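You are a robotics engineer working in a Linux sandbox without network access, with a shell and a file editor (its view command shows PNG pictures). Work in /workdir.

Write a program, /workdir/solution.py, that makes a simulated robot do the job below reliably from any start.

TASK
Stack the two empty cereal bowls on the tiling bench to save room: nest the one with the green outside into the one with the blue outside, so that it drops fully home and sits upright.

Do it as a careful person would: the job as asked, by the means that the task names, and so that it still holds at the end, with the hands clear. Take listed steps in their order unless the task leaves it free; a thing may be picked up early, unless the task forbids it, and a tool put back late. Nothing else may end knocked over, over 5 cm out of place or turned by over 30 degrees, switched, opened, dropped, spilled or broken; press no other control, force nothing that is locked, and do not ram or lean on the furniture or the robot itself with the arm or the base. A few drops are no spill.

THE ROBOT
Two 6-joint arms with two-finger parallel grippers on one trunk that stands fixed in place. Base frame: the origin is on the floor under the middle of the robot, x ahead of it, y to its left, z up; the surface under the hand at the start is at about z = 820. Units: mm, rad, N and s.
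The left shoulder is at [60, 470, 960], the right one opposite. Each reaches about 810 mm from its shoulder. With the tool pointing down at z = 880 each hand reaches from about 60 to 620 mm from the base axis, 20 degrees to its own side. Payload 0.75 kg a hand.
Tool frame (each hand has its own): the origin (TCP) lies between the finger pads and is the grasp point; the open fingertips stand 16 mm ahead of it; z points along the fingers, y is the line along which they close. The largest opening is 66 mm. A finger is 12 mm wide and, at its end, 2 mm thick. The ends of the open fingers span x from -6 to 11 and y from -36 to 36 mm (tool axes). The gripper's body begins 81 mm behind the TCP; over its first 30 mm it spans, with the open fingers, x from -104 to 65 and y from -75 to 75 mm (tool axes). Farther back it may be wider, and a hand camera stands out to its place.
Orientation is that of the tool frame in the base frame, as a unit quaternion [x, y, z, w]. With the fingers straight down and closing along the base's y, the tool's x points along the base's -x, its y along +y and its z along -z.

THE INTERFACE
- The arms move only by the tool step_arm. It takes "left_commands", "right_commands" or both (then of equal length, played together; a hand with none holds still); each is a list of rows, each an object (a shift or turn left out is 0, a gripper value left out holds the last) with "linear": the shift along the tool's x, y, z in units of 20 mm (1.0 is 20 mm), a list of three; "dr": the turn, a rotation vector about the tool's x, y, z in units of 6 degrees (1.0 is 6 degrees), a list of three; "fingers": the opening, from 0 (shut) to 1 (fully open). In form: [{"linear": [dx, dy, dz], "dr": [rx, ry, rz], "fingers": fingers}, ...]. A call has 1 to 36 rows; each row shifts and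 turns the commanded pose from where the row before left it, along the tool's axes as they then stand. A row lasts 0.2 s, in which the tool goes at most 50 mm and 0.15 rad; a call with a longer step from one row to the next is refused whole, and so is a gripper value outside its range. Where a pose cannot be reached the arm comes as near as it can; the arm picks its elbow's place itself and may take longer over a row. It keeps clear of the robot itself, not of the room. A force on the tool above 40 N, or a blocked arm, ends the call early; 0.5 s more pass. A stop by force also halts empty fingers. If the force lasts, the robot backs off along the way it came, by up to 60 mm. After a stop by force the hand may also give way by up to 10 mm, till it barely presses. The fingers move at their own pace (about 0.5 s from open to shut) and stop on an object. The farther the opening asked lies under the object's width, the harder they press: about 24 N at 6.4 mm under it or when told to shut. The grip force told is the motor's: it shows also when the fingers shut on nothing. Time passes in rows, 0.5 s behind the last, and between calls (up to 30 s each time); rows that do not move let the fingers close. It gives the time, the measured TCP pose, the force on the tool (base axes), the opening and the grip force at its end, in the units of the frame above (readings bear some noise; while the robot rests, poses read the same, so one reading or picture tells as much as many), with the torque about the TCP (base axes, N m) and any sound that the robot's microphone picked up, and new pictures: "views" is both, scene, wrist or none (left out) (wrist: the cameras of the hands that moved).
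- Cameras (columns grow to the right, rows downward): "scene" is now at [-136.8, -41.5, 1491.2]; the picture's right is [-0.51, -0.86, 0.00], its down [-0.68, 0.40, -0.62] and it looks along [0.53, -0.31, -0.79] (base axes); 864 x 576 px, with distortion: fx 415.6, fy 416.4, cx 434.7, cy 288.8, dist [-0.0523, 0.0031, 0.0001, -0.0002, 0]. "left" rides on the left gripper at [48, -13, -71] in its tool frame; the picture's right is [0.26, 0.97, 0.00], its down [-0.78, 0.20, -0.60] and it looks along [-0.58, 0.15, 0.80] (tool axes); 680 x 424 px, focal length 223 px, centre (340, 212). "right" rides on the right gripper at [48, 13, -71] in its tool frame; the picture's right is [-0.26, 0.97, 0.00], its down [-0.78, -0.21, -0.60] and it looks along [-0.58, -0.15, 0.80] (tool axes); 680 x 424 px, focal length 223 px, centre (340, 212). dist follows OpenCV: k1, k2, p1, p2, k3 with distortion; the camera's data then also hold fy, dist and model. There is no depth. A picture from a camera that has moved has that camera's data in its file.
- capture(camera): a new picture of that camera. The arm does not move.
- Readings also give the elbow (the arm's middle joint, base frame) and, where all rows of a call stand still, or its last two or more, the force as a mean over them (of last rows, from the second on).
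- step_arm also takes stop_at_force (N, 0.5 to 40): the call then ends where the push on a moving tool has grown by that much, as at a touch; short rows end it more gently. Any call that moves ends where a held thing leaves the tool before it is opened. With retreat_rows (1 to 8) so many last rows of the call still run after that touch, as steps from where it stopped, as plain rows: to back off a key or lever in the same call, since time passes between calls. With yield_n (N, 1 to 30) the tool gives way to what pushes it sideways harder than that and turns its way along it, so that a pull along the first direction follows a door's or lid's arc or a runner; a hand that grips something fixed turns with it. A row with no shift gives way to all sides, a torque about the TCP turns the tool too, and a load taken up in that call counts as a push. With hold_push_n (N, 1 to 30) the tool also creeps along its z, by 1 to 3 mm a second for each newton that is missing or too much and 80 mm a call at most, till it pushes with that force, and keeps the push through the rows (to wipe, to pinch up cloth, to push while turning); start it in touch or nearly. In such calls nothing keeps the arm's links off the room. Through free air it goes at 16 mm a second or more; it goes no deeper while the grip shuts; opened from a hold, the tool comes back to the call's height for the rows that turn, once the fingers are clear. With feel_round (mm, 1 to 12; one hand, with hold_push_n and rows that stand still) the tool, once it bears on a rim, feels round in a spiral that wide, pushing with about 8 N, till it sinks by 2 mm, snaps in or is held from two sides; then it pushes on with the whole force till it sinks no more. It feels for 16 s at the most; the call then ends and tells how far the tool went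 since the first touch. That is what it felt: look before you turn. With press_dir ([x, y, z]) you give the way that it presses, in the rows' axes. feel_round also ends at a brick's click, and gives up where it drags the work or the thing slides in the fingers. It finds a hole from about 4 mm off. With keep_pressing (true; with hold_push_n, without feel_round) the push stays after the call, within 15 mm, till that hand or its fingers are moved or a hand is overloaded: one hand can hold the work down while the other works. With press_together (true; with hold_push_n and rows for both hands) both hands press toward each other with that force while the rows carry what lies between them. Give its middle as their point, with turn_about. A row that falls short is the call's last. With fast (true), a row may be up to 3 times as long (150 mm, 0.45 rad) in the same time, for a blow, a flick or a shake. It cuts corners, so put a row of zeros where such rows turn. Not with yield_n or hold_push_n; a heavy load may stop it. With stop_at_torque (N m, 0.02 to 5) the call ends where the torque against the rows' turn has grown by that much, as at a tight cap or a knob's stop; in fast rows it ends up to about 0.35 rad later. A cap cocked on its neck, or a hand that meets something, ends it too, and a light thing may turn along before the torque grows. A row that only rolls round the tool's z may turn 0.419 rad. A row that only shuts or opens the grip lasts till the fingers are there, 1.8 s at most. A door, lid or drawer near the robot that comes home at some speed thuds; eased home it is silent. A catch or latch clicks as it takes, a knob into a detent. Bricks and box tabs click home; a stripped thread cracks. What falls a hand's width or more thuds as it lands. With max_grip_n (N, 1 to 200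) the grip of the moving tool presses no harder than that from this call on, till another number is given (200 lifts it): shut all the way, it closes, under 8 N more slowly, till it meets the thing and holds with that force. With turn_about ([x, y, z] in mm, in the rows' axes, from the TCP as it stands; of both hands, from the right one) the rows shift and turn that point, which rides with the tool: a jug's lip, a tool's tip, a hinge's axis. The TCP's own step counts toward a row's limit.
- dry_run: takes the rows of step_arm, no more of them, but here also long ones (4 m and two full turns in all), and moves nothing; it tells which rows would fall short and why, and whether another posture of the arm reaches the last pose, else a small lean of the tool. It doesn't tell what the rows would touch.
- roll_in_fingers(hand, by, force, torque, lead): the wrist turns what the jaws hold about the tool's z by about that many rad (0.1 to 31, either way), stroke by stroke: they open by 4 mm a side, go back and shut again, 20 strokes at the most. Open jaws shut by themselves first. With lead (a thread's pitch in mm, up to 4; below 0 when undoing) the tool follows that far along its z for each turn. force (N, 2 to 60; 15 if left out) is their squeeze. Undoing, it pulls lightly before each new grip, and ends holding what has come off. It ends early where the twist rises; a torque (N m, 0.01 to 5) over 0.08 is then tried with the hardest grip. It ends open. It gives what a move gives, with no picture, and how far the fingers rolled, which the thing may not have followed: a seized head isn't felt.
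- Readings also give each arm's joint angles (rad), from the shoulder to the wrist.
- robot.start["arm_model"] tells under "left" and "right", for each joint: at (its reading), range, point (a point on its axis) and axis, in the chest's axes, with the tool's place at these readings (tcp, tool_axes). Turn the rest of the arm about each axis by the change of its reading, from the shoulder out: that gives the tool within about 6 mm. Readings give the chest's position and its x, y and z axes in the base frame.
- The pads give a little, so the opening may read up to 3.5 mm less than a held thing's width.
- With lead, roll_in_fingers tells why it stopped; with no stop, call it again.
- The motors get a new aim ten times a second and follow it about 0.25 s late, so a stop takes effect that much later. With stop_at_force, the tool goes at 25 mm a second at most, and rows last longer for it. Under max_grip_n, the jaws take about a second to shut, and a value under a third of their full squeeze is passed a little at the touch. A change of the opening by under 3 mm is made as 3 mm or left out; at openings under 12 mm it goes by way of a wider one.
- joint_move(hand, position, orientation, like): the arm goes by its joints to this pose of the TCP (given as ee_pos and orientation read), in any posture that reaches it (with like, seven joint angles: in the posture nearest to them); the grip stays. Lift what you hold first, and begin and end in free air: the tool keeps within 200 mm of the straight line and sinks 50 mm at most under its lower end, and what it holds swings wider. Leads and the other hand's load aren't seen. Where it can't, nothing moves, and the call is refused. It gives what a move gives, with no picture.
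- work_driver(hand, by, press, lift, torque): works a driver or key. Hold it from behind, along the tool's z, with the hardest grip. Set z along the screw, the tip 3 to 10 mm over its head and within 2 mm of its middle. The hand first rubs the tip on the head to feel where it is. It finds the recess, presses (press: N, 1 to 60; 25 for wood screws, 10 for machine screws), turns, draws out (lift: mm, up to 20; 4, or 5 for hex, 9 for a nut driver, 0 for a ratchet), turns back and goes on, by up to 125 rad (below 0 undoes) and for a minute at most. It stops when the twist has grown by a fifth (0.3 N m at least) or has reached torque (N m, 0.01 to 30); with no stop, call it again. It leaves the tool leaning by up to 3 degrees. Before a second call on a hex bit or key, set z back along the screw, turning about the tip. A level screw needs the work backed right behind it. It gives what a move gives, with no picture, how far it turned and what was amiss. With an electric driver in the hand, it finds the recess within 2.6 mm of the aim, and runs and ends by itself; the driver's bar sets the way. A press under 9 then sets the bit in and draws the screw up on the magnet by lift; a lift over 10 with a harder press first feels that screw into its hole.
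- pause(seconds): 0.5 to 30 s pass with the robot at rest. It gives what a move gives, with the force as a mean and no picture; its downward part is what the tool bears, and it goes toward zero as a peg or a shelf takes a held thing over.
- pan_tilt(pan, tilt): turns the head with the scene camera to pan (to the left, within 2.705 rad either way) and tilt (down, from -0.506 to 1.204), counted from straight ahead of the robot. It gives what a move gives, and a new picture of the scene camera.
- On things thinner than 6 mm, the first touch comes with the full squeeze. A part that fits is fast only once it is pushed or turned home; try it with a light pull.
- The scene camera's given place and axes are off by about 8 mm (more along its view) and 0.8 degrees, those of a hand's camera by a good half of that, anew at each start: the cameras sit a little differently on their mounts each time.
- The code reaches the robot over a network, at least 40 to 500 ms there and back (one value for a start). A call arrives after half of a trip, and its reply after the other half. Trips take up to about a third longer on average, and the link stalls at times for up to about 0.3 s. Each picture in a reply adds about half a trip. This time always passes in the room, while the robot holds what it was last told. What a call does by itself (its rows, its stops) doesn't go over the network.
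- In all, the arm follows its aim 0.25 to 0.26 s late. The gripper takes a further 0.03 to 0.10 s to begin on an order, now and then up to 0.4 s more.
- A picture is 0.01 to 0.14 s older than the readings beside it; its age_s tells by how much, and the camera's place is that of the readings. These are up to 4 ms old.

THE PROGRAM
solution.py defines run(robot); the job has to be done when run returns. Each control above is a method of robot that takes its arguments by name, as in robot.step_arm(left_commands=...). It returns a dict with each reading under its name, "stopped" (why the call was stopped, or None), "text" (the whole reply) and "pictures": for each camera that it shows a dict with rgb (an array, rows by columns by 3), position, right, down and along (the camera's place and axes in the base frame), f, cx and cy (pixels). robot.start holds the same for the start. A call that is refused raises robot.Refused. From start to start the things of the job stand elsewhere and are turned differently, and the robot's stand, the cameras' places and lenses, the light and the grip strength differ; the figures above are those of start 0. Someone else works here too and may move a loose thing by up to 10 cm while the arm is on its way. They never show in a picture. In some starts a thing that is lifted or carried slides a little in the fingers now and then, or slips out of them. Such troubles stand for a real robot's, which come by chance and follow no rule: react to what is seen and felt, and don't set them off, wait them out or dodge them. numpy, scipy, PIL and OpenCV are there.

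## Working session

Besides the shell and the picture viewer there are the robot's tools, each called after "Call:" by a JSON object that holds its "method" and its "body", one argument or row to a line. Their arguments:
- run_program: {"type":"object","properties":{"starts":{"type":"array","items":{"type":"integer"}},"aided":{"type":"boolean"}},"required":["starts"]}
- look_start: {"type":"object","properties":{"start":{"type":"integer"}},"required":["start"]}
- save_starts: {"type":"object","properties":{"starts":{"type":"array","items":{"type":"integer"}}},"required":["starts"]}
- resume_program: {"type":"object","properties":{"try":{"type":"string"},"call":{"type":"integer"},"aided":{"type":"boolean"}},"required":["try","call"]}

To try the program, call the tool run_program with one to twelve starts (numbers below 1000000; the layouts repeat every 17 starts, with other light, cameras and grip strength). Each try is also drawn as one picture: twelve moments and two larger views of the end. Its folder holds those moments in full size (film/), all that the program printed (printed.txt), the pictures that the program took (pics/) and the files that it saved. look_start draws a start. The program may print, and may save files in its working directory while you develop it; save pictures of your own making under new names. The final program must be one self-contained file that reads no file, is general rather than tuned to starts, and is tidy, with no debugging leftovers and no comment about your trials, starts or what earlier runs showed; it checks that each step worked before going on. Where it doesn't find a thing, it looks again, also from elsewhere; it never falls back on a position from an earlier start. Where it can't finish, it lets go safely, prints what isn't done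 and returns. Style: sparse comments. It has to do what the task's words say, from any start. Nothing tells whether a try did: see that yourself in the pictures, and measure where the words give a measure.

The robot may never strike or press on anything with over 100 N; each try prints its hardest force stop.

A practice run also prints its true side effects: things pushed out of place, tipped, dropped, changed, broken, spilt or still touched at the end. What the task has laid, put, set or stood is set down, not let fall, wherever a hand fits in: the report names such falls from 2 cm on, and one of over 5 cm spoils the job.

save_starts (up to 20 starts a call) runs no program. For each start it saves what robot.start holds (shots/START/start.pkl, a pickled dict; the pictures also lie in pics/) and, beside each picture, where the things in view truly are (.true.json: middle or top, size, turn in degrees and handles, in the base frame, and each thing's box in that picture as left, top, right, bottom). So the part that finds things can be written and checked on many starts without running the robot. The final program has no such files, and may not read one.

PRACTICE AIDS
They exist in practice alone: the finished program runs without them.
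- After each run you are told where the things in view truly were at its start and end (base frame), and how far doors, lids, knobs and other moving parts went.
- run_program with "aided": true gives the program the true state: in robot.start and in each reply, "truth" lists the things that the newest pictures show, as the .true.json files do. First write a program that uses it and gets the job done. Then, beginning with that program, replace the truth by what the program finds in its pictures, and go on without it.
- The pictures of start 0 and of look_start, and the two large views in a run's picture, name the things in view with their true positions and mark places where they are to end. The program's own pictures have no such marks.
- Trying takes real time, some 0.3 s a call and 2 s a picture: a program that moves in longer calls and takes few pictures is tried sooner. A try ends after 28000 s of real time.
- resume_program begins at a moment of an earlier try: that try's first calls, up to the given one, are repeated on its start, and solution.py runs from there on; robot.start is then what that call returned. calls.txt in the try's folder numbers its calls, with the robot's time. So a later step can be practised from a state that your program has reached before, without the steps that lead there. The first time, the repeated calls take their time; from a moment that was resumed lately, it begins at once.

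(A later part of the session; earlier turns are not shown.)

Call:
{"method": "run_program", "body": {
  "starts": [1,4,7,12],
  "aided": true
}}

```text
start 1: the program ran to its end; ended at 66 s after 41 calls; force stops 0; side effects: none; picture: runs/008_start1/film.png
truly, at the start (base frame, mm): cereal bowl middle [351.0, -106.0, 854.0], turned 76.0 degrees; cereal bowl top [452.0, 111.0, 828.0], turned 175.0 degrees; cereal bowl middle [452.0, 111.0, 854.0], turned 175.0 degrees; carpenter pencil middle [590.0, -259.0, 824.0], turned -96.0 degrees; grout sponge middle [620.0, 25.0, 840.0]; wall tile middle [691.0, -140.0, 824.0], turned -89.0 degrees; contour gauge finger 20 middle [644.0, 161.0, 830.0], slid to -0.0 (shut -36.0, open 36.0); contour gauge finger 19 middle [645.0, 167.0, 830.0], slid to -0.0 (shut -36.0, open 36.0); contour gauge finger 18 middle [645.0, 173.0, 830.0], slid to -0.0 (shut -36.0, open 36.0)
truly, at the end (base frame, mm): cereal bowl middle [451.0, 112.0, 879.0], turned 97.0 degrees; cereal bowl top [452.0, 111.0, 828.0], turned 175.0 degrees; tile cutter scoring handle middle [675.0, -440.0, 1051.0], slid to -0.0 (shut 0.0, open 4.0); tile cutter carriage middle [675.0, -440.0, 960.0], slid to 0.0 (shut 0.0, open 205.0); cereal bowl middle [452.0, 111.0, 854.0], turned 175.0 degrees; rubbing stone middle [620.0, 400.0, 832.0], turned -170.0 degrees; carpenter pencil middle [590.0, -259.0, 824.0], turned -96.0 degrees
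truly, parts that move: contour gauge finger 20 slides from -36 (shut) to 36 (open) mm: -0 at the start, -0 to -0 on the way, -0 at the end; contour gauge finger 19 slides from -36 (shut) to 36 (open) mm: -0 at the start, -0 to -0 on the way, -0 at the end; contour gauge finger 18 slides from -36 (shut) to 36 (open) mm: -0 at the start, -0 to -0 on the way, -0 at the end; tile cutter scoring handle slides from 0 (shut) to 4 (open) mm: -0 at the start, -0 to -0 on the way, -0 at the end; tile cutter carriage slides from 0 (shut) to 205 (open) mm: 0 at the start, 0 to 0 on the way, 0 at the end; contour gauge finger 17 slides from -36 (shut) to 36 (open) mm: -0 at the start, -0 to -0 on the way, -0 at the end; contour gauge finger 16 slides from -36 (shut) to 36 (open) mm: -0 at the start, -0 to -0 on the way, -0 at the end; contour gauge finger 15 slides from -36 (shut) to 36 (open) mm: -0 at the start, -0 to -0 on the way, -0 at the end
 854.0], 0)]
   watch <[451.5 118.  883.9] n=[-1.3 -1.1] sup=0.16/0.23> 0.29947913 off 3.4
   search <[451.5 118.  883.9] n=[-1.3 -1.1] sup=0.16/0.23>
      [25] t=41.3 l n=9 p=[355.2  52.3 973.4] F=[ 11.9 -18.1  -3.3] gap=4.0  
      [26] t=43.9 l n=10 p=[397.5 160.  967. ] F=[10.4 -9.  -6.8] gap=4.0  
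      [27] capture {'camera': 'left'} [([451.0, 112.0, 937.0], 1), ([452.0, 111.0, 854.0], 0)]
hold <[450.9 110.9 967.3] n=[ 0.6 -2.7] sup=0.56/0.65> depth 19.1 swing 1.1
   below <[452.2 114.8 884.2] n=[-0.3 -3.2] sup=0.39/0.77> blue [ 1.  -0.2  0. ]
      [28] t=46.3 l n=6 p=[398.8 161.2 947.6] F=[ 2.9 -1.   4.5] gap=4.0  
      [29] capture {'camera': 'left'} [([454.0, 113.0, 921.0], 2), ([452.0, 111.0, 854.0], 0)]
hold <[452.  112.1 950.8] n=[-1.6 -1.7] sup=0.57/0.68> depth 19.1 swing 1.1
   above 40.6 unspent 0.0 [ 1.2  1.7 40.6]
      [30] t=49.2 l n=9 p=[397.1 159.2 916.1] F=[-1.9  2.6  0.4] gap=4.0  
      [31] capture {'camera': 'left'} [([451.0, 111.0, 886.0], 0), ([452.0, 111.0, 854.0], 0)]
hold <[450.3 109.9 916.4] n=[-0.5 -3.2] sup=0.54/0.66> depth 18.6 swing 1.2
   above 6.2 unspent 0.0 [-0.5 -0.6  6.2]
      [32] t=52.0 l n=3 p=[397.6 158.4 912.3] F=[ 1.9 -1.2  4.9] gap=4.0  
      [33] capture {'camera': 'left'} [([452.0, 111.0, 883.0], 0), ([452.0, 111.0, 854.0], 0)]
hold <[450.9 109.4 913.2] n=[-0.6 -3.1] sup=0.53/0.66> depth 19.1 swing 1.0
   above 3.1 unspent 0.0 [ 0.1 -1.   3.1]
      [34] t=54.6 l n=2 p=[397.2 159.1 909. ] F=[-1.   1.6  1.6] gap=4.0  
      [35] capture {'camera': 'left'} [([452.0, 112.0, 879.0], 1), ([452.0, 111.0, 854.0], 0)]
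hold <[450.7 110.5 909.3] n=[-0.4 -3.4] sup=0.49/0.67> depth 19.0 swing 1.0
   above -0.8 unspent 0.0 [-0.2  0.1 -0.8]
      [36] t=57.1 l n=2 p=[396.6 159.4 908.4] F=[-2.   3.1 -3. ] gap=4.0  
      [37] t=58.5 l n=3 p=[396.6 159.4 908.3] F=[ 4.1 -3.6  2.4] gap=38.0  
      [38] t=60.9 l n=9 p=[396.4 159.7 954. ] F=[-0.2 -1.  -9.3] gap=38.0  
      [39] t=62.3 l n=4 p=[ 395.6  160.4 1003.2] F=[ 0.2 -0.7 -8.1] gap=38.0  
      [40] t=65.2 l n=11 p=[ 290.2  410.1 1105. ] F=[ 7.6 -4.1  2.7] gap=38.0  
      [41] pan_tilt {'pan': 0.0, 'tilt': 0.85} [([451.0, 112.0, 879.0], 0), ([452.0, 111.0, 854.0], 0)]
rims [(<[445.  114.2 914.2] n=[-0.5 -0.2] sup=0.90/0.95>, 'green')]
under <[446.2 115.2 888.2] n=[-1.3 -1.1] sup=0.00/1.00> 0.7118989
survey <[445.  114.2 918.3] n=[0.8 0.8] sup=0.00/1.00> <[446.2 115.2 888. ] n=[0. 0.] sup=0.00/1.00>
Done: the green bowl sits level and fully home in the blue one.

start 4: the program ran to its end; ended at 131 s after 72 calls; force stops 0; side effects: none; picture: runs/008_start4/film.png
truly, at the start (base frame, mm): cereal bowl middle [432.0, -203.0, 854.0], turned 137.0 degrees; cereal bowl top [509.0, 108.0, 828.0], turned 4.0 degrees; cereal bowl middle [509.0, 108.0, 854.0], turned 4.0 degrees; grout sponge middle [620.0, -75.0, 840.0]; contour gauge finger 20 middle [644.0, 61.0, 830.0], slid to -0.0 (shut -36.0, open 36.0); contour gauge middle [650.0, 120.0, 830.0], turned -96.0 degrees; carpenter pencil middle [590.0, -359.0, 824.0], turned -96.0 degrees
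truly, at the end (base frame, mm): cereal bowl middle [507.0, 106.0, 879.0], turned 165.0 degrees; cereal bowl top [509.0, 108.0, 828.0], turned 4.0 degrees; tile cutter scoring handle middle [675.0, -540.0, 1051.0], slid to -0.0 (shut 0.0, open 4.0); carpenter pencil middle [590.0, -359.0, 824.0], turned -96.0 degrees; tile cutter carriage middle [675.0, -540.0, 960.0], slid to 0.0 (shut 0.0, open 205.0); rubbing stone middle [620.0, 300.0, 832.0], turned -170.0 degrees
truly, parts that move: contour gauge finger 20 slides from -36 (shut) to 36 (open) mm: -0 at the start, -0 to -0 on the way, -0 at the end; tile cutter scoring handle slides from 0 (shut) to 4 (open) mm: -0 at the start, -0 to -0 on the way, -0 at the end; tile cutter carriage slides from 0 (shut) to 205 (open) mm: 0 at the start, 0 to 0 on the way, 0 at the end; contour gauge finger 19 slides from -36 (shut) to 36 (open) mm: -0 at the start, -0 to -0 on the way, -0 at the end; contour gauge finger 18 slides from -36 (shut) to 36 (open) mm: -0 at the start, -0 to -0 on the way, -0 at the end; contour gauge finger 17 slides from -36 (shut) to 36 (open) mm: -0 at the start, -0 to -0 on the way, -0 at the end; contour gauge finger 16 slides from -36 (shut) to 36 (open) mm: -0 at the start, -0 to -0 on the way, -0 at the end; contour gauge finger 15 slides from -36 (shut) to 36 (open) mm: -0 at the start, -0 to -0 on the way, -0 at the end
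89.0], 0), ([509.0, 108.0, 854.0], 0)]
   watch <[506.2 100.4 904.5] n=[-1.3 -0.3] sup=0.14/0.21> 0.20829113 off 3.3
   search <[506.2 100.4 904.5] n=[-1.3 -0.3] sup=0.14/0.21>
      [56] t=100.3 l n=9 p=[404.2  50.9 975.8] F=[ 13.6 -16.4  -4.8] gap=3.1  
      [57] t=103.2 l n=10 p=[452.2 154.6 972.7] F=[ 18.7 -13.3  -2. ] gap=3.1  
      [58] capture {'camera': 'left'} [([508.0, 108.0, 937.0], 1), ([509.0, 108.0, 854.0], 0)]
hold <[507.8 110.  978.4] n=[1.7 4.2] sup=0.45/0.58> depth 20.4 swing 1.2
   below <[507.6 104.7 894.7] n=[1.3 3.4] sup=0.36/0.72> blue [0.7 0.2 0.3]
      [59] t=107.1 l n=6 p=[454.2 155.1 956.7] F=[ 3.2 -0.3  3.9] gap=3.1  
      [60] capture {'camera': 'left'} [([511.0, 107.0, 924.0], 2), ([509.0, 108.0, 854.0], 0)]
hold <[509.5 110.4 964.7] n=[-0.5  4.6] sup=0.44/0.57> depth 20.2 swing 1.2
   above 44.4 unspent 0.0 [ 0.6  1.  44.4]
      [61] t=111.7 l n=10 p=[453.4 153.5 923.8] F=[ 3.1 -1.3  4.1] gap=3.1  
      [62] capture {'camera': 'left'} [([509.0, 107.0, 889.0], 1), ([509.0, 108.0, 854.0], 0)]
hold <[509.8 109.8 929.3] n=[1.2 3.6] sup=0.47/0.58> depth 20.2 swing 1.1
   above 9.0 unspent 0.0 [1.  0.3 9. ]
      [63] t=114.7 l n=3 p=[452.  153.6 917.1] F=[-4.6  3.4 -0.7] gap=3.1  
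      [64] capture {'camera': 'left'} [([507.0, 107.0, 882.0], 1), ([509.0, 108.0, 854.0], 0)]
hold <[507.9 108.9 921.6] n=[1.5 2.9] sup=0.47/0.58> depth 20.0 swing 1.1
   above 1.3 unspent 0.0 [-1.  -0.5  1.3]
      [65] t=117.7 l n=2 p=[452.2 152.6 914.1] F=[-2.9  0.1 -0.3] gap=3.1  
      [66] capture {'camera': 'left'} [([507.0, 105.0, 880.0], 1), ([509.0, 108.0, 854.0], 0)]
hold <[507.7 107.9 919.5] n=[1.  3.5] sup=0.46/0.57> depth 19.9 swing 0.8
   above -0.8 unspent 0.0 [-1.2 -1.6 -0.8]
      [67] t=120.6 l n=2 p=[451.8 153.7 913.7] F=[-5.7  3.3 -2.7] gap=3.1  
      [68] t=122.2 l n=3 p=[451.9 153.7 914. ] F=[-8.4  6.2 -2.8] gap=36.9  
      [69] t=124.9 l n=9 p=[452.  153.9 958.9] F=[-0.8 -0.2 -9.3] gap=36.9  
      [70] t=126.5 l n=4 p=[ 452.2  153.9 1003.6] F=[ 0.2  1.1 -8.8] gap=36.9  
      [71] t=129.8 l n=12 p=[ 287.1  409.7 1108.3] F=[ 9.7 -3.7  6.6] gap=36.9  
      [72] pan_tilt {'pan': 0.0, 'tilt': 0.85} [([507.0, 106.0, 879.0], 0)]
rims [(<[507.3  96.3 925.2] n=[-1.5  0.7] sup=0.87/0.98>, 'green')]
under <[507.7  97.1 899.2] n=[-1.3 -0.3] sup=0.00/1.00> 0.63185906
survey <[507.3  96.3 908.7] n=[-0.2  1. ] sup=0.00/1.00> <[507.7  97.1 888. ] n=[0. 0.] sup=0.00/1.00>
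Done: the green bowl sits level and fully home in the blue one.

start 7: the program ran to its end; ended at 108 s after 68 calls; force stops 0; side effects: none; picture: runs/008_start7/film.png
truly, at the start (base frame, mm): cereal bowl middle [384.0, -143.0, 854.0], turned 68.0 degrees; cereal bowl top [508.0, 127.0, 828.0], turned 16.0 degrees; cereal bowl middle [508.0, 127.0, 854.0], turned 16.0 degrees; carpenter pencil middle [590.0, -309.0, 824.0], turned -96.0 degrees; grout sponge middle [620.0, -25.0, 840.0]; wall tile middle [691.0, -190.0, 824.0], turned -89.0 degrees; contour gauge finger 20 middle [644.0, 111.0, 830.0], slid to -0.0 (shut -36.0, open 36.0)
truly, at the end (base frame, mm): cereal bowl middle [508.0, 128.0, 879.0], turned 95.0 degrees; cereal bowl top [508.0, 127.0, 828.0], turned 16.0 degrees; tile cutter scoring handle middle [675.0, -490.0, 1051.0], slid to -0.0 (shut 0.0, open 4.0); tile cutter carriage middle [675.0, -490.0, 960.0], slid to 0.0 (shut 0.0, open 205.0); carpenter pencil middle [590.0, -309.0, 824.0], turned -96.0 degrees; rubbing stone middle [620.0, 350.0, 832.0], turned -170.0 degrees; cereal bowl middle [508.0, 127.0, 854.0], turned 16.0 degrees
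truly, parts that move: contour gauge finger 20 slides from -36 (shut) to 36 (open) mm: -0 at the start, -0 to -0 on the way, -0 at the end; tile cutter scoring handle slides from 0 (shut) to 4 (open) mm: -0 at the start, -0 to -0 on the way, -0 at the end; tile cutter carriage slides from 0 (shut) to 205 (open) mm: 0 at the start, 0 to 0 on the way, 0 at the end; contour gauge finger 19 slides from -36 (shut) to 36 (open) mm: -0 at the start, -0 to -0 on the way, -0 at the end; contour gauge finger 18 slides from -36 (shut) to 36 (open) mm: -0 at the start, -0 to -0 on the way, -0 at the end; contour gauge finger 17 slides from -36 (shut) to 36 (open) mm: -0 at the start, -0 to -0 on the way, -0 at the end; contour gauge finger 16 slides from -36 (shut) to 36 (open) mm: -0 at the start, -0 to -0 on the way, -0 at the end; contour gauge finger 15 slides from -36 (shut) to 36 (open) mm: -0 at the start, -0 to -0 on the way, -0 at the end
.8 -20.5  -2.3] gap=3.1  
      [52] capture {'camera': 'left'} [([407.0, -40.0, 905.0], 0), ([508.0, 127.0, 854.0], 0)]
hold <[401.6 -48.  945.5] n=[-2.1  1.9] sup=0.59/0.67> depth 20.4 swing 0.7
      [53] capture {'camera': 'scene'} [([407.0, -40.0, 905.0], 0), ([508.0, 127.0, 854.0], 0)]
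   watch <[499.9 113.  885.9] n=[-1.1  0.6] sup=0.18/0.18> 0.19144039 off 1.2
   search <[499.9 113.  885.9] n=[-1.1  0.6] sup=0.18/0.18>
      [54] t=85.2 l n=9 p=[393.2  67.6 974.5] F=[ 13.2 -17.7  -2.9] gap=3.1  
      [55] t=87.8 l n=10 p=[447.6 164.9 971. ] F=[ 15.3 -13.7  -1. ] gap=3.1  
      [56] capture {'camera': 'left'} [([506.0, 127.0, 937.0], 1), ([508.0, 127.0, 854.0], 0)]
hold <[503.5 121.1 977.7] n=[-1.4  1.6] sup=0.55/0.68> depth 20.5 swing 1.0
   below <[508.9 119.7 895.2] n=[-2.2  1.3] sup=0.38/0.78> blue [ 0.5  0.7 -0.1]
      [57] t=91.2 l n=6 p=[450.  165.2 953.9] F=[ 2.4 -2.2  4.6] gap=3.1  
      [58] capture {'camera': 'left'} [([510.0, 127.0, 923.0], 2), ([508.0, 127.0, 854.0], 0)]
hold <[505.9 121.7 963.5] n=[-3.7  2.8] sup=0.68/0.68> depth 20.1 swing 1.0
   above 42.2 unspent 0.0 [ 0.7  0.9 42.2]
      [59] t=94.5 l n=10 p=[450.1 164.1 921.8] F=[ 1.8 -2.3  3.5] gap=3.1  
      [60] capture {'camera': 'left'} [([510.0, 127.0, 889.0], 0), ([508.0, 127.0, 854.0], 0)]
hold <[505.9 120.2 929.6] n=[-2.7  1.4] sup=0.58/0.69> depth 20.4 swing 0.8
   above 8.4 unspent 0.0 [ 0.7 -0.5  8.4]
      [61] t=96.4 l n=3 p=[449.6 164.8 914.7] F=[-5.   3.1 -0.5] gap=3.1  
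      [62] capture {'camera': 'left'} [([509.0, 128.0, 881.0], 1), ([508.0, 127.0, 854.0], 0)]
hold <[505.4 120.9 921.6] n=[-2.   0.9] sup=0.58/0.68> depth 20.5 swing 0.9
   above 0.3 unspent 0.0 [0.2 0.1 0.3]
      [63] t=98.1 l n=2 p=[448.8 165.5 913.9] F=[-7.4  5.  -3.7] gap=3.1  
      [64] t=99.5 l n=3 p=[449.2 165.1 915. ] F=[-10.    6.7  -3.3] gap=37.1  
      [65] t=102.0 l n=9 p=[447.8 165.6 961.7] F=[-1.3 -0.4 -8.8] gap=37.1  
      [66] t=103.5 l n=4 p=[ 448.1  166.1 1003. ] F=[ 0.  -0.3 -8.6] gap=37.1  
      [67] t=106.6 l n=12 p=[ 289.6  410.6 1107.9] F=[ 8.  -5.1  7.1] gap=37.1  
      [68] pan_tilt {'pan': 0.0, 'tilt': 0.85} [([508.0, 128.0, 879.0], 0), ([508.0, 127.0, 854.0], 0)]
rims [(<[492.6 113.8 916.9] n=[-0.2  0.2] sup=0.88/1.00>, 'green')]
under <[493.7 113.3 890.9] n=[-1.1  0.6] sup=0.00/1.00> 0.6748187
survey <[492.6 113.8 919. ] n=[ 0.9 -0.4] sup=0.00/1.00> <[493.7 113.3 888. ] n=[0. 0.] sup=0.00/1.00>
Done: the green bowl sits level and fully home in the blue one.

start 12: the program ran to its end; ended at 109 s after 75 calls; force stops 0; side effects: none; picture: runs/008_start12/film.png
truly, at the start (base frame, mm): cereal bowl middle [401.0, -250.0, 854.0], turned 48.0 degrees; cereal bowl top [418.0, 136.0, 828.0], turned 66.0 degrees; cereal bowl middle [418.0, 136.0, 854.0], turned 66.0 degrees; grout sponge middle [620.0, -25.0, 840.0]; contour gauge finger 20 middle [644.0, 111.0, 830.0], slid to -0.0 (shut -36.0, open 36.0); carpenter pencil middle [590.0, -309.0, 824.0], turned -96.0 degrees; contour gauge finger 19 middle [644.0, 118.0, 830.0], slid to -0.0 (shut -36.0, open 36.0); contour gauge finger 18 middle [645.0, 124.0, 830.0], slid to -0.0 (shut -36.0, open 36.0); contour gauge finger 17 middle [646.0, 130.0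, 830.0], slid to -0.0 (shut -36.0, open 36.0); contour gauge finger 16 middle [646.0, 136.0, 830.0], slid to -0.0 (shut -36.0, open 36.0); contour gauge finger 15 middle [647.0, 142.0, 830.0], slid to -0.0 (shut -36.0, open 36.0); contour gauge finger 14 middle [648.0, 148.0, 830.0], slid to -0.0 (shut -36.0, open 36.0); contour gauge finger 13 middle [648.0, 155.0, 830.0], slid to -0.0 (shut -36.0, open 36.0); contour gauge finger 12 middle [649.0, 161.0, 830.0], slid to -0.0 (shut -36.0, open 36.0); contour gauge finger 11 middle [650.0, 167.0, 830.0], slid to -0.0 (shut -36.0, open 36.0); contour gauge middle [650.0, 170.0, 830.0], turned -96.0 degrees
truly, at the end (base frame, mm): cereal bowl middle [418.0, 134.0, 879.0], turned 79.0 degrees; cereal bowl top [418.0, 136.0, 828.0], turned 65.0 degrees; cereal bowl middle [418.0, 136.0, 854.0], turned 65.0 degrees; tile cutter scoring handle middle [675.0, -490.0, 1051.0], slid to -0.0 (shut 0.0, open 4.0); tile cutter carriage middle [675.0, -490.0, 960.0], slid to 0.0 (shut 0.0, open 205.0); carpenter pencil middle [590.0, -309.0, 824.0], turned -96.0 degrees; rubbing stone middle [620.0, 350.0, 832.0], turned -170.0 degrees
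truly, parts that move: contour gauge finger 20 slides from -36 (shut) to 36 (open) mm: -0 at the start, -0 to -0 on the way, -0 at the end; contour gauge finger 19 slides from -36 (shut) to 36 (open) mm: -0 at the start, -0 to -0 on the way, -0 at the end; contour gauge finger 18 slides from -36 (shut) to 36 (open) mm: -0 at the start, -0 to -0 on the way, -0 at the end; contour gauge finger 17 slides from -36 (shut) to 36 (open) mm: -0 at the start, -0 to -0 on the way, -0 at the end; contour gauge finger 16 slides from -36 (shut) to 36 (open) mm: -0 at the start, -0 to -0 on the way, -0 at the end; contour gauge finger 15 slides from -36 (shut) to 36 (open) mm: -0 at the start, -0 to -0 on the way, -0 at the end; contour gauge finger 14 slides from -36 (shut) to 36 (open) mm: -0 at the start, -0 to -0 on the way, -0 at the end; contour gauge finger 13 slides from -36 (shut) to 36 (open) mm: -0 at the start, -0 to -0 on the way, -0 at the end
re {'camera': 'scene'} [([384.0, -57.0, 899.0], 1), ([418.0, 136.0, 854.0], 0)]
   watch <[414.  144.8 899.4] n=[-1.2 -0. ] sup=0.55/0.64> 0.4584207 off 2.3
      [59] t=85.1 l n=9 p=[355.4  69.8 972.9] F=[ 11.6 -17.1  -3.7] gap=3.1  
      [60] t=87.7 l n=10 p=[365.6 188.6 972.8] F=[ 13.  -12.5  -1.2] gap=3.1  
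      [61] capture {'camera': 'left'} [([418.0, 135.0, 931.0], 1), ([418.0, 136.0, 854.0], 0)]
hold <[419.3 138.2 967. ] n=[3.5 2.9] sup=0.46/0.66> depth 11.0 swing 3.1
   below <[415.3 136.6 890.3] n=[1.9 2. ] sup=0.37/0.78> blue [-0.7 -1.1 -0. ]
      [62] t=90.8 l n=5 p=[365.1 191.2 951.7] F=[ 4.8 -3.2  1. ] gap=3.1  
      [63] capture {'camera': 'left'} [([420.0, 137.0, 913.0], 1), ([418.0, 136.0, 854.0], 0)]
hold <[420.  141.3 948.2] n=[0.7 2.9] sup=0.49/0.66> depth 10.7 swing 3.0
   above 31.9 unspent 0.0 [ 1.6  1.  31.9]
      [64] t=94.1 l n=7 p=[364.  190.3 932.4] F=[-0.3  0.6  3. ] gap=3.1  
      [65] capture {'camera': 'left'} [([417.0, 136.0, 892.0], 0), ([418.0, 136.0, 854.0], 0)]
hold <[418.1 139.7 927.9] n=[1.4 2.4] sup=0.59/0.68> depth 10.6 swing 2.7
   above 11.6 unspent 0.0 [-0.4 -0.6 11.6]
      [66] t=95.7 l n=3 p=[363.8 190.8 928.1] F=[-1.   1.8  1.5] gap=3.1  
      [67] capture {'camera': 'left'} [([417.0, 137.0, 887.0], 0), ([418.0, 136.0, 854.0], 0)]
hold <[418.6 140.8 922.5] n=[1.9 2. ] sup=0.57/0.68> depth 10.4 swing 2.7
   above 6.2 unspent 0.0 [0.2 0.5 6.2]
      [68] t=98.2 l n=3 p=[364.2 190.2 922.9] F=[-2.4  1.5  0.4] gap=3.1  
      [69] capture {'camera': 'left'} [([417.0, 136.0, 881.0], 1), ([418.0, 136.0, 854.0], 0)]
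hold <[418.3 139.5 916.9] n=[2.  1.7] sup=0.56/0.66> depth 10.4 swing 2.8
   above 0.6 unspent 0.0 [-0.2 -0.8  0.6]
      [70] t=100.5 l n=2 p=[364.7 190.  922.4] F=[-2.  -0.3 -3.3] gap=2.9  
      [71] t=101.9 l n=3 p=[363.6 190.6 922.3] F=[-0.3 -1.5  0.5] gap=37.0  
      [72] t=104.3 l n=9 p=[363.5 190.5 972.3] F=[ 0.9  0.  -8.6] gap=37.0  
      [73] t=105.5 l n=3 p=[ 363.6  190.7 1002.3] F=[ 0.5 -0.4 -9.5] gap=37.0  
      [74] t=108.0 l n=10 p=[ 288.3  410.7 1103.5] F=[ 2.7 -3.5 -6.1] gap=37.0  
      [75] pan_tilt {'pan': 0.0, 'tilt': 0.85} [([418.0, 134.0, 879.0], 0), ([418.0, 136.0, 854.0], 0)]
rims [(<[416.8 141.8 922. ] n=[-1.5  0.6] sup=0.94/0.96>, 'green')]
under <[417.1 142.3 896. ] n=[-1.2 -0. ] sup=0.00/1.00> 0.603363
survey <[416.8 141.8 910.8] n=[-0.3  0.7] sup=0.00/1.00> <[417.1 142.3 888. ] n=[0. 0.] sup=0.00/1.00>
Done: the green bowl sits level and fully home in the blue one.
```

```bash
cd /workdir; for r in runs/008*; do echo == $r; grep 'Setback\|unseen\|put aside\|pick\|mount\|watch\|tipped\|approach.*36' $r/printed.txt | cut -c1-150; done; tail -n 5 runs/008_start1/calls.txt | cut -c1-200
```

```text
== runs/008_start1
mount [-1.3 -1.3  8. ]
mount [ 6.9 -1.8 -7.2]
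approach blue 36.0 <[451.  111.9 884.2] n=[-0.3 -3.2] sup=0.84/0.88>
pick left [-0.4  0.9  0. ] 19.0
approach green 36.0 <[ 350.8 -103.6  881.9] n=[-1.5 -2.5] sup=0.68/0.87>
   watch <[451.5 114.6 883.8] n=[-1.3 -1. ] sup=0.38/0.38> 0.6978554 off 0.2
   watch <[451.1 115.1 883.9] n=[-1.3 -1.1] sup=0.24/0.28> 0.65040666 off 0.5
   watch <[451.5 118.  883.9] n=[-1.3 -1.1] sup=0.16/0.23> 0.29947913 off 3.4
== runs/008_start12
mount [1.6 1.3 1. ]
mount [ 6.1  2.9 -7.1]
pick right [-0.8 -0.6  0. ] 19.0
approach green 36.0 <[ 405.6 -260.9  884.2] n=[ 3.6 -2.5] sup=0.87/0.94>
   watch <[414.2 142.6 900.3] n=[-0.9  0.2] sup=0.97/1.00> 0.6104359 off 0.3
put aside <[389.1 -90.  884.2] n=[ 3.6 -2.5] sup=0.00/1.00> 172.54159794587483 [1.]
approach blue 36.0 <[417.6 139.4 890.3] n=[1.9 1.9] sup=0.82/0.88>
pick left [-0.5  0.9  0. ] 19.0
approach green 36.0 <[379.9 -74.4 890.4] n=[2.5 1.6] sup=0.66/0.88>
   watch <[414.9 142.4 899.2] n=[-1.2 -0.1] sup=0.50/0.52> 0.4302943 off 0.4
   watch <[415.3 142.6 899.1] n=[-1.2 -0.1] sup=0.46/0.51> 0.44730514 off 0.3
   watch <[414.  144.8 899.4] n=[-1.2 -0. ] sup=0.55/0.64> 0.4584207 off 2.3
== runs/008_start4
mount [ 0.  -2.5 -0.7]
mount [-1.6 -0.2 -2.2]
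pick right [-0.8 -0.6  0. ] 19.0
approach green 36.0 <[ 379.1 -147.   880.7] n=[1.7 2.8] sup=0.73/0.78>
approach green 36.0 <[ 382.3 -148.3  882.9] n=[0.6 3.2] sup=0.85/0.88>
   watch <[506.3  97.2 904.4] n=[-1.3 -0. ] sup=0.97/0.97> 0.66018486 off 0.3
put aside <[416.2 -80.  882.9] n=[0.6 3.2] sup=0.00/1.00> 145.668051442265 [1.]
approach blue 36.0 <[508.2 107.9 894.4] n=[1.3 3.4] sup=0.84/0.85>
pick left [-0.5  0.8  0. ] 19.0
approach green 36.0 <[411.2 -74.4 896. ] n=[2.  2.7] sup=0.83/0.88>
   watch <[505.3  95.6 904.5] n=[-1.3 -0.3] sup=0.19/0.19> 0.21040061 off 1.7
   watch <[506.6  96.4 904.5] n=[-1.3 -0.3] sup=0.23/0.25> 0.27807936 off 0.9
   watch <[506.2 100.4 904.5] n=[-1.3 -0.3] sup=0.14/0.21> 0.20829113 off 3.3
== runs/008_start7
mount [-0.8  2.1  3.7]
mount [-0.7 -1.3 -3.4]
pick right [-0.7 -0.7  0. ] 19.0
approach green 36.0 <[ 385.2 -147.2  886.4] n=[ 2.3 -1.2] sup=0.88/0.89>
   watch <[501.1 114.3 884.8] n=[-1.1  0.5] sup=0.97/0.98> 0.71458703 off 0.1
put aside <[ 376.  -100.   886.4] n=[ 2.3 -1.2] sup=0.00/1.00> 57.998364619961016 [1.]
approach blue 36.0 <[506.2 120.2 895.3] n=[-2.2  1.3] sup=0.86/0.89>
pick left [-0.5  0.9  0. ] 19.0
approach green 36.0 <[ 369.3 -104.   894.4] n=[-1.9  2.3] sup=0.72/0.88>
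   watch <[500.6 114.7 885.8] n=[-1.1  0.6] sup=0.17/0.17> 0.60258156 off 0.8
   watch <[499.6 114.8 885.8] n=[-1.1  0.6] sup=0.23/0.23> 0.14067864 off 0.8
   watch <[499.9 113.  885.9] n=[-1.1  0.6] sup=0.18/0.18> 0.19144039 off 1.2
37 58.5 s step_arm
38 60.9 s step_arm
39 62.3 s step_arm
40 65.2 s step_arm
41 66.3 s pan_tilt
```

```bash
cd /workdir; ls; wc -l dev/main.py; cat dev/main.py | sed -n 1,420p
```

```text
dev
pics
runs
shots
solution.py
start0
viz
689 dev/main.py
"""Nest the green cereal bowl in the blue one.

Both bowls are found as rim circles. One hand pinches the green bowl's wall, measures how it hangs
in the fingers, and lowers it level into the blue one. Where no arm reaches both bowls, the green
one is first set down within reach of the other arm. Lengths are in mm.
"""
from dataclasses import dataclass

import cv2
import numpy as np
from scipy.ndimage import map_coordinates, maximum_filter
from scipy.optimize import least_squares
from scipy.spatial.transform import Rotation as Rot

UP = np.array([0.0, 0.0, 1.0])
SIGN = {"left": 1.0, "right": -1.0}
SHOULDER = {side: np.array([60.0, 470.0 * sign, 960.0]) for side, sign in SIGN.items()}
PARK = {side: np.array([290.0, 410.0 * sign, 1100.0]) for side, sign in SIGN.items()}
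HEAD_POSES = [(0.0, 0.85), (0.4, 0.95), (-0.4, 0.95), (0.0, 1.15)]
WRIST_REACH = 592.0
NEST_REACH = 688.0  # from the shoulder to a bowl's middle, seen from above
HAND_LENGTH = 200.0
FINGER_AHEAD = 16.0
FULL_GAP = 66.0
FINGER_OUTLINE = np.array([[14.8, 48.2, -14.0], [9.0, 33.3, 17.0], [-1.0, 33.0, 16.5], [-11.9, 35.9, -14.0]])

BENCH_Z = 820.0
BOWL_HEIGHT = 68.0
RIM_Z = BENCH_Z + BOWL_HEIGHT
RIM_RADIUS = 73.0
WALL_LEAN = np.radians(18.0)
NEST_RISE = 26.0  # of the inner bowl's rim over the outer one's
SEAT_PIVOT = 38.0  # a nested bowl rocks about a point this far above its rim
LEVEL_DEGREES = 4.0
GRIP_DEPTH = 19.0
CARRY_HEIGHT = 42.0
CROSS_HEIGHT = BOWL_HEIGHT + 18.0
OVERLAP = 135.0  # bowls whose middles are nearer than this lie on one another
BESIDE = 195.0  # between the middles of two bowls that stand well apart
ROUNDS = 14


def dbg(*a): print(*a)  # DEBUG


class Setback(Exception):
    """A step did not work out; the job goes on from a fresh look at the bench."""


def unit(v):
    return v / np.maximum(np.linalg.norm(v, axis=-1, keepdims=True), 1e-9)


def flat(v):
    return v * [1.0, 1.0, 0.0]


def apart(a, b):
    return np.linalg.norm(flat(a - b), axis=-1)


def degrees_between(a, b):
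    return np.degrees(np.arccos(np.clip(a @ b, -1, 1)))


def ring(normal, count):
    normal = normal[..., None, :]
    a = unit(np.cross([0.0, 1.0, 0.0], normal))
    t = np.linspace(0, 2 * np.pi, count, endpoint=False)[:, None]
    return np.cos(t) * a + np.sin(t) * np.cross(normal, a)


def lattice(*steps):
    return np.stack(np.meshgrid(*steps, indexing="ij"), -1).astype(float)


def frame(normal, outward):
    outward = unit(outward - (outward @ normal) * normal)
    return np.stack([outward, np.cross(normal, outward), normal], 1)


@dataclass
class Rim:
    centre: np.ndarray
    normal: np.ndarray
    support: float = 0.0  # share of the circle that lies on an edge in the picture
    seen: float = 1.0  # share of the circle that the robot and the picture's border leave in view

    def shifted(self, by):
        return Rim(self.centre + by, self.normal)

    def raised(self, height):
        return self.shifted(height * self.normal)

    def moved_to(self, place):
        return self.shifted(flat(place - self.centre))

    def levelled(self, up):
        """Where a bowl that lies rocked in another one has its rim once it is level."""
        return Rim(self.centre + SEAT_PIVOT * (self.normal - up), up)

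    def seen_from(self, pose):
        tcp, axes = pose
        return Rim(axes.T @ (self.centre - tcp), axes.T @ self.normal)

    @property
    def nearest(self):
        """The rim's point nearest to the origin; in tool axes, the one between the fingers."""
        return self.centre - RIM_RADIUS * unit(self.centre - (self.centre @ self.normal) * self.normal)

    def like(self, other):
        """Whether both are about equally high and equally tilted."""
        return abs(self.centre[2] - other.centre[2]) < 13 and degrees_between(self.normal, other.normal) < 6

    def clear(self, least):
        return self.support >= max(least, 0.5 * self.seen)

    def __repr__(self):  # DEBUG
        return f"<{self.centre} n={np.degrees(self.normal[:2])} sup={self.support:.2f}/{self.seen:.2f}>"  # DEBUG


STANDING = Rim(RIM_Z * UP, UP)


class View:
    def __init__(self, picture):
        self.position = np.array(picture["position"], float)
        self.axes = Rot.from_matrix([picture["right"], picture["down"], picture["along"]]).as_matrix()
        self.focal = np.array([picture["f"], picture.get("fy", picture["f"])])
        self.middle = np.array([picture["cx"], picture["cy"]])
        self.dist = picture.get("dist", np.zeros(5))
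        rgb = cv2.GaussianBlur(picture["rgb"].astype(np.float32), (0, 0), 0.7)
        self.logs = r, g, b = np.moveaxis(np.log(rgb + 8), 2, 0)
        self.bright, least = rgb.max(axis=2), rgb.min(axis=2)
        self.white, self.yellow = self.logs.min(0), (r + g) / 2 - b
        green = (g - r > 0.12) & (g - r < 0.9) & (g - b > 0.25)
        self.colours = {"green": np.float32(green), "blue": np.float32((b - g > 0.25) & (b - r > 0.45))}
        self.pale = np.float32((np.abs(g - r) < 0.2) & (np.abs(b - g) < 0.22) & (least > 50))
        self.dark = np.float32((self.bright < 62) & (self.bright - least < 16) & (g - np.maximum(r, b) < 0.12))

    def project(self, points):
        q = (points - self.position) @ self.axes.T
        xy = q[..., :2] / np.maximum(q[..., 2:], 1.0)
        r2 = np.minimum((xy ** 2).sum(-1, keepdims=True), 4.0)
        return xy * (1 + self.dist[0] * r2 + self.dist[1] * r2 ** 2) * self.focal + self.middle

    @staticmethod
    def sample(image, pixels, outside=0.0):
        return map_coordinates(image, [pixels[..., 1], pixels[..., 0]], order=1, cval=outside)

    def fading(self, inner, outer):
        """How much less white the outer pixels are than the inner ones: darker, or more like the wood."""
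        darker = self.sample(self.white, inner) - self.sample(self.white, outer)
        return np.maximum(darker, 1.5 * (self.sample(self.yellow, outer) - self.sample(self.yellow, inner)))

    def rim_score(self, centres, normals, band):
        spokes = ring(normals, 40)
        inner = self.project(centres[..., None, :] + (RIM_RADIUS - band) * spokes)
        outer = self.project(centres[..., None, :] + (RIM_RADIUS + band) * spokes)
        step = np.clip(self.fading(inner, outer) / 0.3, 0, 1)
        return (step * self.sample(self.pale, inner) * (1 - self.sample(self.dark, outer, 1.0))).mean(-1)

    def edges(self, rim, reach):
        """Where the white inside ends, searched across the projected circle."""
        spokes = ring(rim.normal, 120)
        points = rim.centre + RIM_RADIUS * spokes
        pixels = self.project(points)
        along = unit(self.project(points + np.cross(rim.normal, spokes)) - pixels)
        out = np.stack([along[:, 1], -along[:, 0]], 1)
        out *= np.sign((out * (self.project(points + spokes) - pixels)).sum(1))[:, None]
        t = np.arange(-reach, reach + 0.01, 0.2)
        across = out[:, None]
        lines = pixels[:, None] + t[:, None] * across
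        fall = self.fading(lines - 0.5 * across, lines + 0.5 * across)
        peak = (fall >= maximum_filter(fall, (1, 7))) & (fall > 0.04)
        peak &= self.sample(self.pale, lines - 2.5 * across) > 0.5
        peak &= self.sample(self.dark, lines + 3.0 * across, 1.0) < 0.5
        peak[:, [0, -1]] = False
        offset = t[(peak * np.minimum(fall, 0.2) * np.exp(-0.5 * (t / reach) ** 2)).argmax(1)]
        hidden = self.sample(self.dark, pixels + 3 * out, 1.0) + self.sample(self.dark, pixels - 3 * out, 1.0) > 0.5
        return peak.any(1), pixels + offset[:, None] * out, out, offset, hidden

    def refine(self, guess, **priors):
        fits = [self.fit(guess, reaches, **priors) for reaches in ((9, 6, 4, 2.5, 0, 0), (3, 2, 0, 0))]
        return max(fits, key=lambda rim: rim.support)

    def fit(self, guess, reaches, height_sd=30.0, tilt_sd=0.2, grip=None):
        rim = guess
        scale = self.focal[0] / np.linalg.norm(guess.centre - self.position)
        for reach in reaches:
            reach = max(np.round(reach * scale), 2.0)
            found, targets, out, _, _ = self.edges(rim, reach)
            if found.sum() < 15:
                return Rim(guess.centre, guess.normal)

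            def misfit(x):
                normal = unit(np.r_[x[3:], 1.0])
                pixels = self.project(x[:3] + RIM_RADIUS * ring(normal, 120))
                gaps = ((pixels - targets) * out).sum(1)[found]
                soft = 0.25 * reach
                gaps = np.sign(gaps) * soft * np.sqrt(np.log1p((gaps / soft) ** 2))
                priors = np.r_[(x[2] - guess.centre[2]) / height_sd, (normal - guess.normal)[:2] / tilt_sd]
                if grip:
                    priors = np.r_[priors, Rim(x[:3], normal).seen_from(grip).nearest[1] / 0.7]
                return np.r_[gaps, priors]

            x = least_squares(misfit, np.r_[rim.centre, rim.normal[:2] / rim.normal[2]],
                              x_scale=[1, 1, 1, 0.015, 0.015], max_nfev=15).x
            rim = Rim(x[:3], unit(np.r_[x[3:], 1.0]))
        found, _, _, offset, hidden = self.edges(rim, 2.0)
        good = found & (np.abs(offset) < max(0.7, 0.6 * scale))
        return Rim(rim.centre, rim.normal, good.mean(), (good | ~hidden).mean())

    def hidden_share(self, rim):
        return self.sample(self.dark, self.project(rim.centre + RIM_RADIUS * ring(rim.normal, 60)), 1.0).mean()

    def colour_share(self, rim, name):
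        """How much of the wall under the rim has that colour, on the side that faces the camera."""
        spokes = ring(rim.normal, 90)
        facing = spokes[np.argsort(spokes @ (rim.centre - self.position))[:36]]
        wall = rim.centre + (RIM_RADIUS + 1) * facing - np.array([1.0, 4.0, 7.0])[:, None, None] * rim.normal
        return self.sample(self.colours[name], self.project(wall)).max(0).mean()

    def colour(self, rim):
        name = max(self.colours, key=lambda name: self.colour_share(rim, name))
        return name if self.colour_share(rim, name) > 0.15 else None

    def rims(self, centres, normals, band=6.0, count=4, **priors):
        """Rims fitted from the best of a lattice of guesses, the best supported first."""
        score = self.rim_score(centres, normals, band)
        peaks = np.flatnonzero((score >= maximum_filter(score, 5)) & (score > 0.1))
        centres, normals = centres.reshape(-1, 3), np.broadcast_to(normals, centres.shape).reshape(-1, 3)
        rims = [self.refine(Rim(centres[k], normals[k]), **priors)
                for k in peaks[np.argsort(-score.ravel()[peaks])[:count]]]
        return sorted(rims, key=lambda rim: -rim.support)

    def best_rim(self, centres, normals, colour, **options):
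        rims = self.rims(centres, normals, **options)
        return next((rim for rim in rims if self.colour(rim) == colour), STANDING)

    def rim_near(self, guess, colour, span, heights=(0,), **options):
        steps = np.arange(-span, span + 1, 6)
        return self.best_rim(guess.centre + lattice(steps, steps, heights), guess.normal, colour, **options)

    def tipped_rims(self, near):
        steps, slopes = np.arange(-42, 43, 7), np.arange(-0.9, 0.91, 0.15)
        grid = lattice(steps, steps, slopes, slopes)
        centres = near + flat(grid[..., :3])
        return self.rims(centres, unit(flat(grid[..., [2, 3, 0]]) + UP), count=3, tilt_sd=0.4)

    def rim_in_fingers(self, last, grip, sign):
        """The held bowl's rim: where it last was, slid along the fingers, or swung in them."""
        tcp, axes = grip
        options = {"tilt_sd": 0.3, "grip": grip}
        rims = [self.refine(last.shifted(slide * axes[:, 2]), **options) for slide in (0, 4, 9)]
        if max(rim.support / rim.seen for rim in rims) < 0.85:
            grid = lattice(np.arange(4, 57, 4), np.arange(-24, 25, 6), np.arange(-20, 21, 5), np.arange(-18, 15, 4))
            turns = Rot.from_euler("xyz", grid.reshape(-1, 4)[:, :3] * [sign, 1, 1], degrees=True).as_matrix()
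            turns = axes @ turns.reshape(*grid.shape[:-1], 3, 3)
            centres = tcp + grid[..., 3:] * axes[:, 2] + sign * RIM_RADIUS * turns[..., 1]
            rims.append(self.best_rim(centres, -turns[..., 2], "green", band=3.5, **options))
        return max(rims, key=lambda rim: rim.support)

    def bare_share(self, spots, bowls):
        """How much of the bench round each spot is bare wood, or is covered by those bowls alone."""
        r, g, b = self.logs
        tones = np.stack([r - g, g - b, 0.1 * g])
        around = self.project(bowls[0].centre - BOWL_HEIGHT * UP + 130 * ring(UP, 60))
        wood = np.array([np.median(self.sample(tone, around)) for tone in tones])
        bare = np.float32(np.abs(tones - wood[:, None, None]).max(0) < 0.11)
        for bowl in bowls:
            top = bowl.centre + 92 * ring(bowl.normal, 40)
            outline = self.project(np.vstack([top, top - BOWL_HEIGHT * bowl.normal]))
            cv2.fillConvexPoly(bare, cv2.convexHull(np.int32(outline)), 1.0)
        disc = (np.array([25, 50, 70, 90])[:, None, None] * ring(UP, 24)).reshape(-1, 3)
        self.bare = bare  # DEBUG
        return self.sample(bare, self.project(spots[:, None] - BOWL_HEIGHT * UP + disc)).mean(1)

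    def mount_error(self, tcp, axes):
        """How far a hand camera sits from its given place (tool axes), from the outline of the open fingers."""
        points, tangents = [], []
        for sign in (1, -1):
            corners = FINGER_OUTLINE * [1, sign, 1]
            for a, b in zip(corners, corners[1:]):
                points += [a + f * (b - a) for f in np.linspace(0.15, 0.85, 8)]
                tangents += [sign * unit(b - a)] * 8
        points = tcp + np.array(points) @ axes.T
        along = unit(self.project(points + np.array(tangents) @ axes.T) - self.project(points))
        out = np.stack([-along[:, 1], along[:, 0]], 1)
        best = np.zeros(3)
        for step, count, gap in ((1.6, 11, 2.5), (0.5, 7, 1.2), (0.2, 5, 0.7)):
            shifts = best + step * lattice(*[np.arange(-count, count + 1)] * 3).reshape(-1, 3)
            pixels = self.project(points - (shifts @ axes.T)[:, None])
            rise = self.sample(self.bright, pixels + gap * out) - self.sample(self.bright, pixels - gap * out)
            k = np.sqrt(np.maximum(rise, 0)).mean(1).argmax()
            best = shifts[k]
        return best if (rise[k] > 10).mean() > 0.75 else None


def pinch(side, depth=GRIP_DEPTH):
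    """The rim, in tool axes, of a bowl whose wall lies flat between the fingers."""
    axes = Rot.from_euler("x", SIGN[side] * WALL_LEAN).as_matrix()
    return Rim((FINGER_AHEAD - depth) * UP + SIGN[side] * RIM_RADIUS * axes[:, 1], -axes[:, 2])


def hand_pose(held, rim, outward):
    """The tool pose that puts the held rim (tool axes) on rim, with the hand on its outward side."""
    axes = frame(rim.normal, outward) @ frame(held.normal, -held.centre).T
    return rim.centre - axes @ held.centre, axes


def backed_off(pose, distance):
    return pose[0] - distance * pose[1][:, 2], pose[1]


def toward_shoulder(side, centre):
    return unit(flat(SHOULDER[side] - centre))


def spare_reach(side, pose):
    return WRIST_REACH - np.linalg.norm(backed_off(pose, HAND_LENGTH)[0] - SHOULDER[side])


def best_grip(side, green, blue):
    """(merit, outward, depth) of the pinch in reach that best keeps the outer finger off the blue bowl."""
    sweep = [[x, y, FINGER_AHEAD] for x in (-6, 11) for y in range(2, 37, 4)]
    finger = np.vstack([sweep, FINGER_OUTLINE]) * [1, -SIGN[side], 1]
    grips = []
    for turn in (0, 15, -15, 30, -30, 45, -45):
        outward = Rot.from_euler("z", turn, degrees=True).apply(toward_shoulder(side, green.centre))
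        for depth in (GRIP_DEPTH, 16.0, 13.0, 10.0):
            tcp, axes = hand_pose(pinch(side, depth), green, outward)
            points = tcp + finger @ axes.T
            room = np.maximum(points[:, 2] - blue.centre[2], apart(points, blue.centre) - RIM_RADIUS - 2).min()
            merit = 3 * min(room, 3) + 0.3 * min(room, 20) + min(spare_reach(side, (tcp, axes)), 0)
            grips.append((merit + depth - 0.05 * abs(turn), outward, depth))
    return max(grips, key=lambda grip: grip[0])


def rows_between(start, goal, step):
    """A straight move that starts and ends gently, in rows no longer than step."""
    (p0, r0), (p1, r1) = start, goal
    spin = Rot.from_matrix(r0.T @ r1).as_rotvec()
    rows = max(np.linalg.norm(p1 - p0) / step, np.linalg.norm(spin) / min(0.14, step / 200), 0.1)
    t = np.linspace(0, 1, int(np.ceil(1.5 * rows)) + 1)
    done = t * t * (3 - 2 * t)
    return [{"linear": ((r0 @ Rot.from_rotvec(spin * a).as_matrix()).T @ (p1 - p0) * (b - a) / 20).tolist(),
             "dr": (np.degrees(spin) * (b - a) / 6).tolist()} for a, b in zip(done, done[1:])]


class Hand:
    """One arm. Its rims are placed by its own readings, so that their errors cancel."""

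    def __init__(self, job, side):
        self.job, self.side = job, side
        self.held, self.depth = None, GRIP_DEPTH
        self.standing = STANDING
        self.mount = None
        if side in job.reply["pictures"]:
            self.calibrate(View(job.reply["pictures"][side]))

    @property
    def pose(self):
        reply = self.job.reply
        return np.array(reply[self.side + "_ee_pos"]), Rot.from_quat(reply[self.side + "_orientation"]).as_matrix()

    @property
    def gap(self):
        return self.job.reply[self.side + "_finger_gap"]

    @property
    def bowl(self):
        tcp, axes = self.pose
        return Rim(tcp + axes @ self.held.centre, axes @ self.held.normal)

    def height_over(self, seat):
        return self.bowl.centre[2] - seat.centre[2]

    def send(self, rows):
        for k in range(0, len(rows), 36):
            self.job.reply = self.job.robot.step_arm(**{self.side + "_commands": rows[k:k + 36]})
            if self.held is not None and self.gap < 1.2:
                self.held = None
                raise Setback("the green bowl slipped out of the fingers")
            if self.job.reply["stopped"]:
                raise Setback(f"the {self.side} arm was stopped: {self.job.reply['stopped']}")

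    def move(self, goal, step=45.0, within=None):
        """Go straight to goal; with within, make up for the soft joints until the tool is that near."""
        for _ in range(4 if within else 1):
            self.send(rows_between(self.pose, goal, step) + [{}])
            if within and np.linalg.norm(self.pose[0] - goal[0]) < within:
                break

    def rise(self, height, step):
        tcp, axes = self.pose
        self.move((tcp + height * UP, axes), step)

    def set_gap(self, gap):
        self.send([{"fingers": gap / FULL_GAP}, {}, {}])

    def park(self):
        if np.linalg.norm(self.pose[0] - PARK[self.side]) < 40:
            return
        if self.pose[0][2] < RIM_Z + 90:
            self.rise(RIM_Z + 115 - self.pose[0][2], 25)
        axes = hand_pose(pinch(self.side), STANDING, toward_shoulder(self.side, PARK[self.side]))[1]
        self.move((PARK[self.side], axes))

    def calibrate(self, view):
        if self.mount is None and self.gap > FULL_GAP - 2:
            self.mount = view.mount_error(*self.pose)
            dbg("mount", self.mount)  # DEBUG

    def view(self):
        view = self.job.capture(self.side)
        self.calibrate(view)
        if self.mount is not None:
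            view.position = view.position + self.pose[1] @ self.mount
        return view
```

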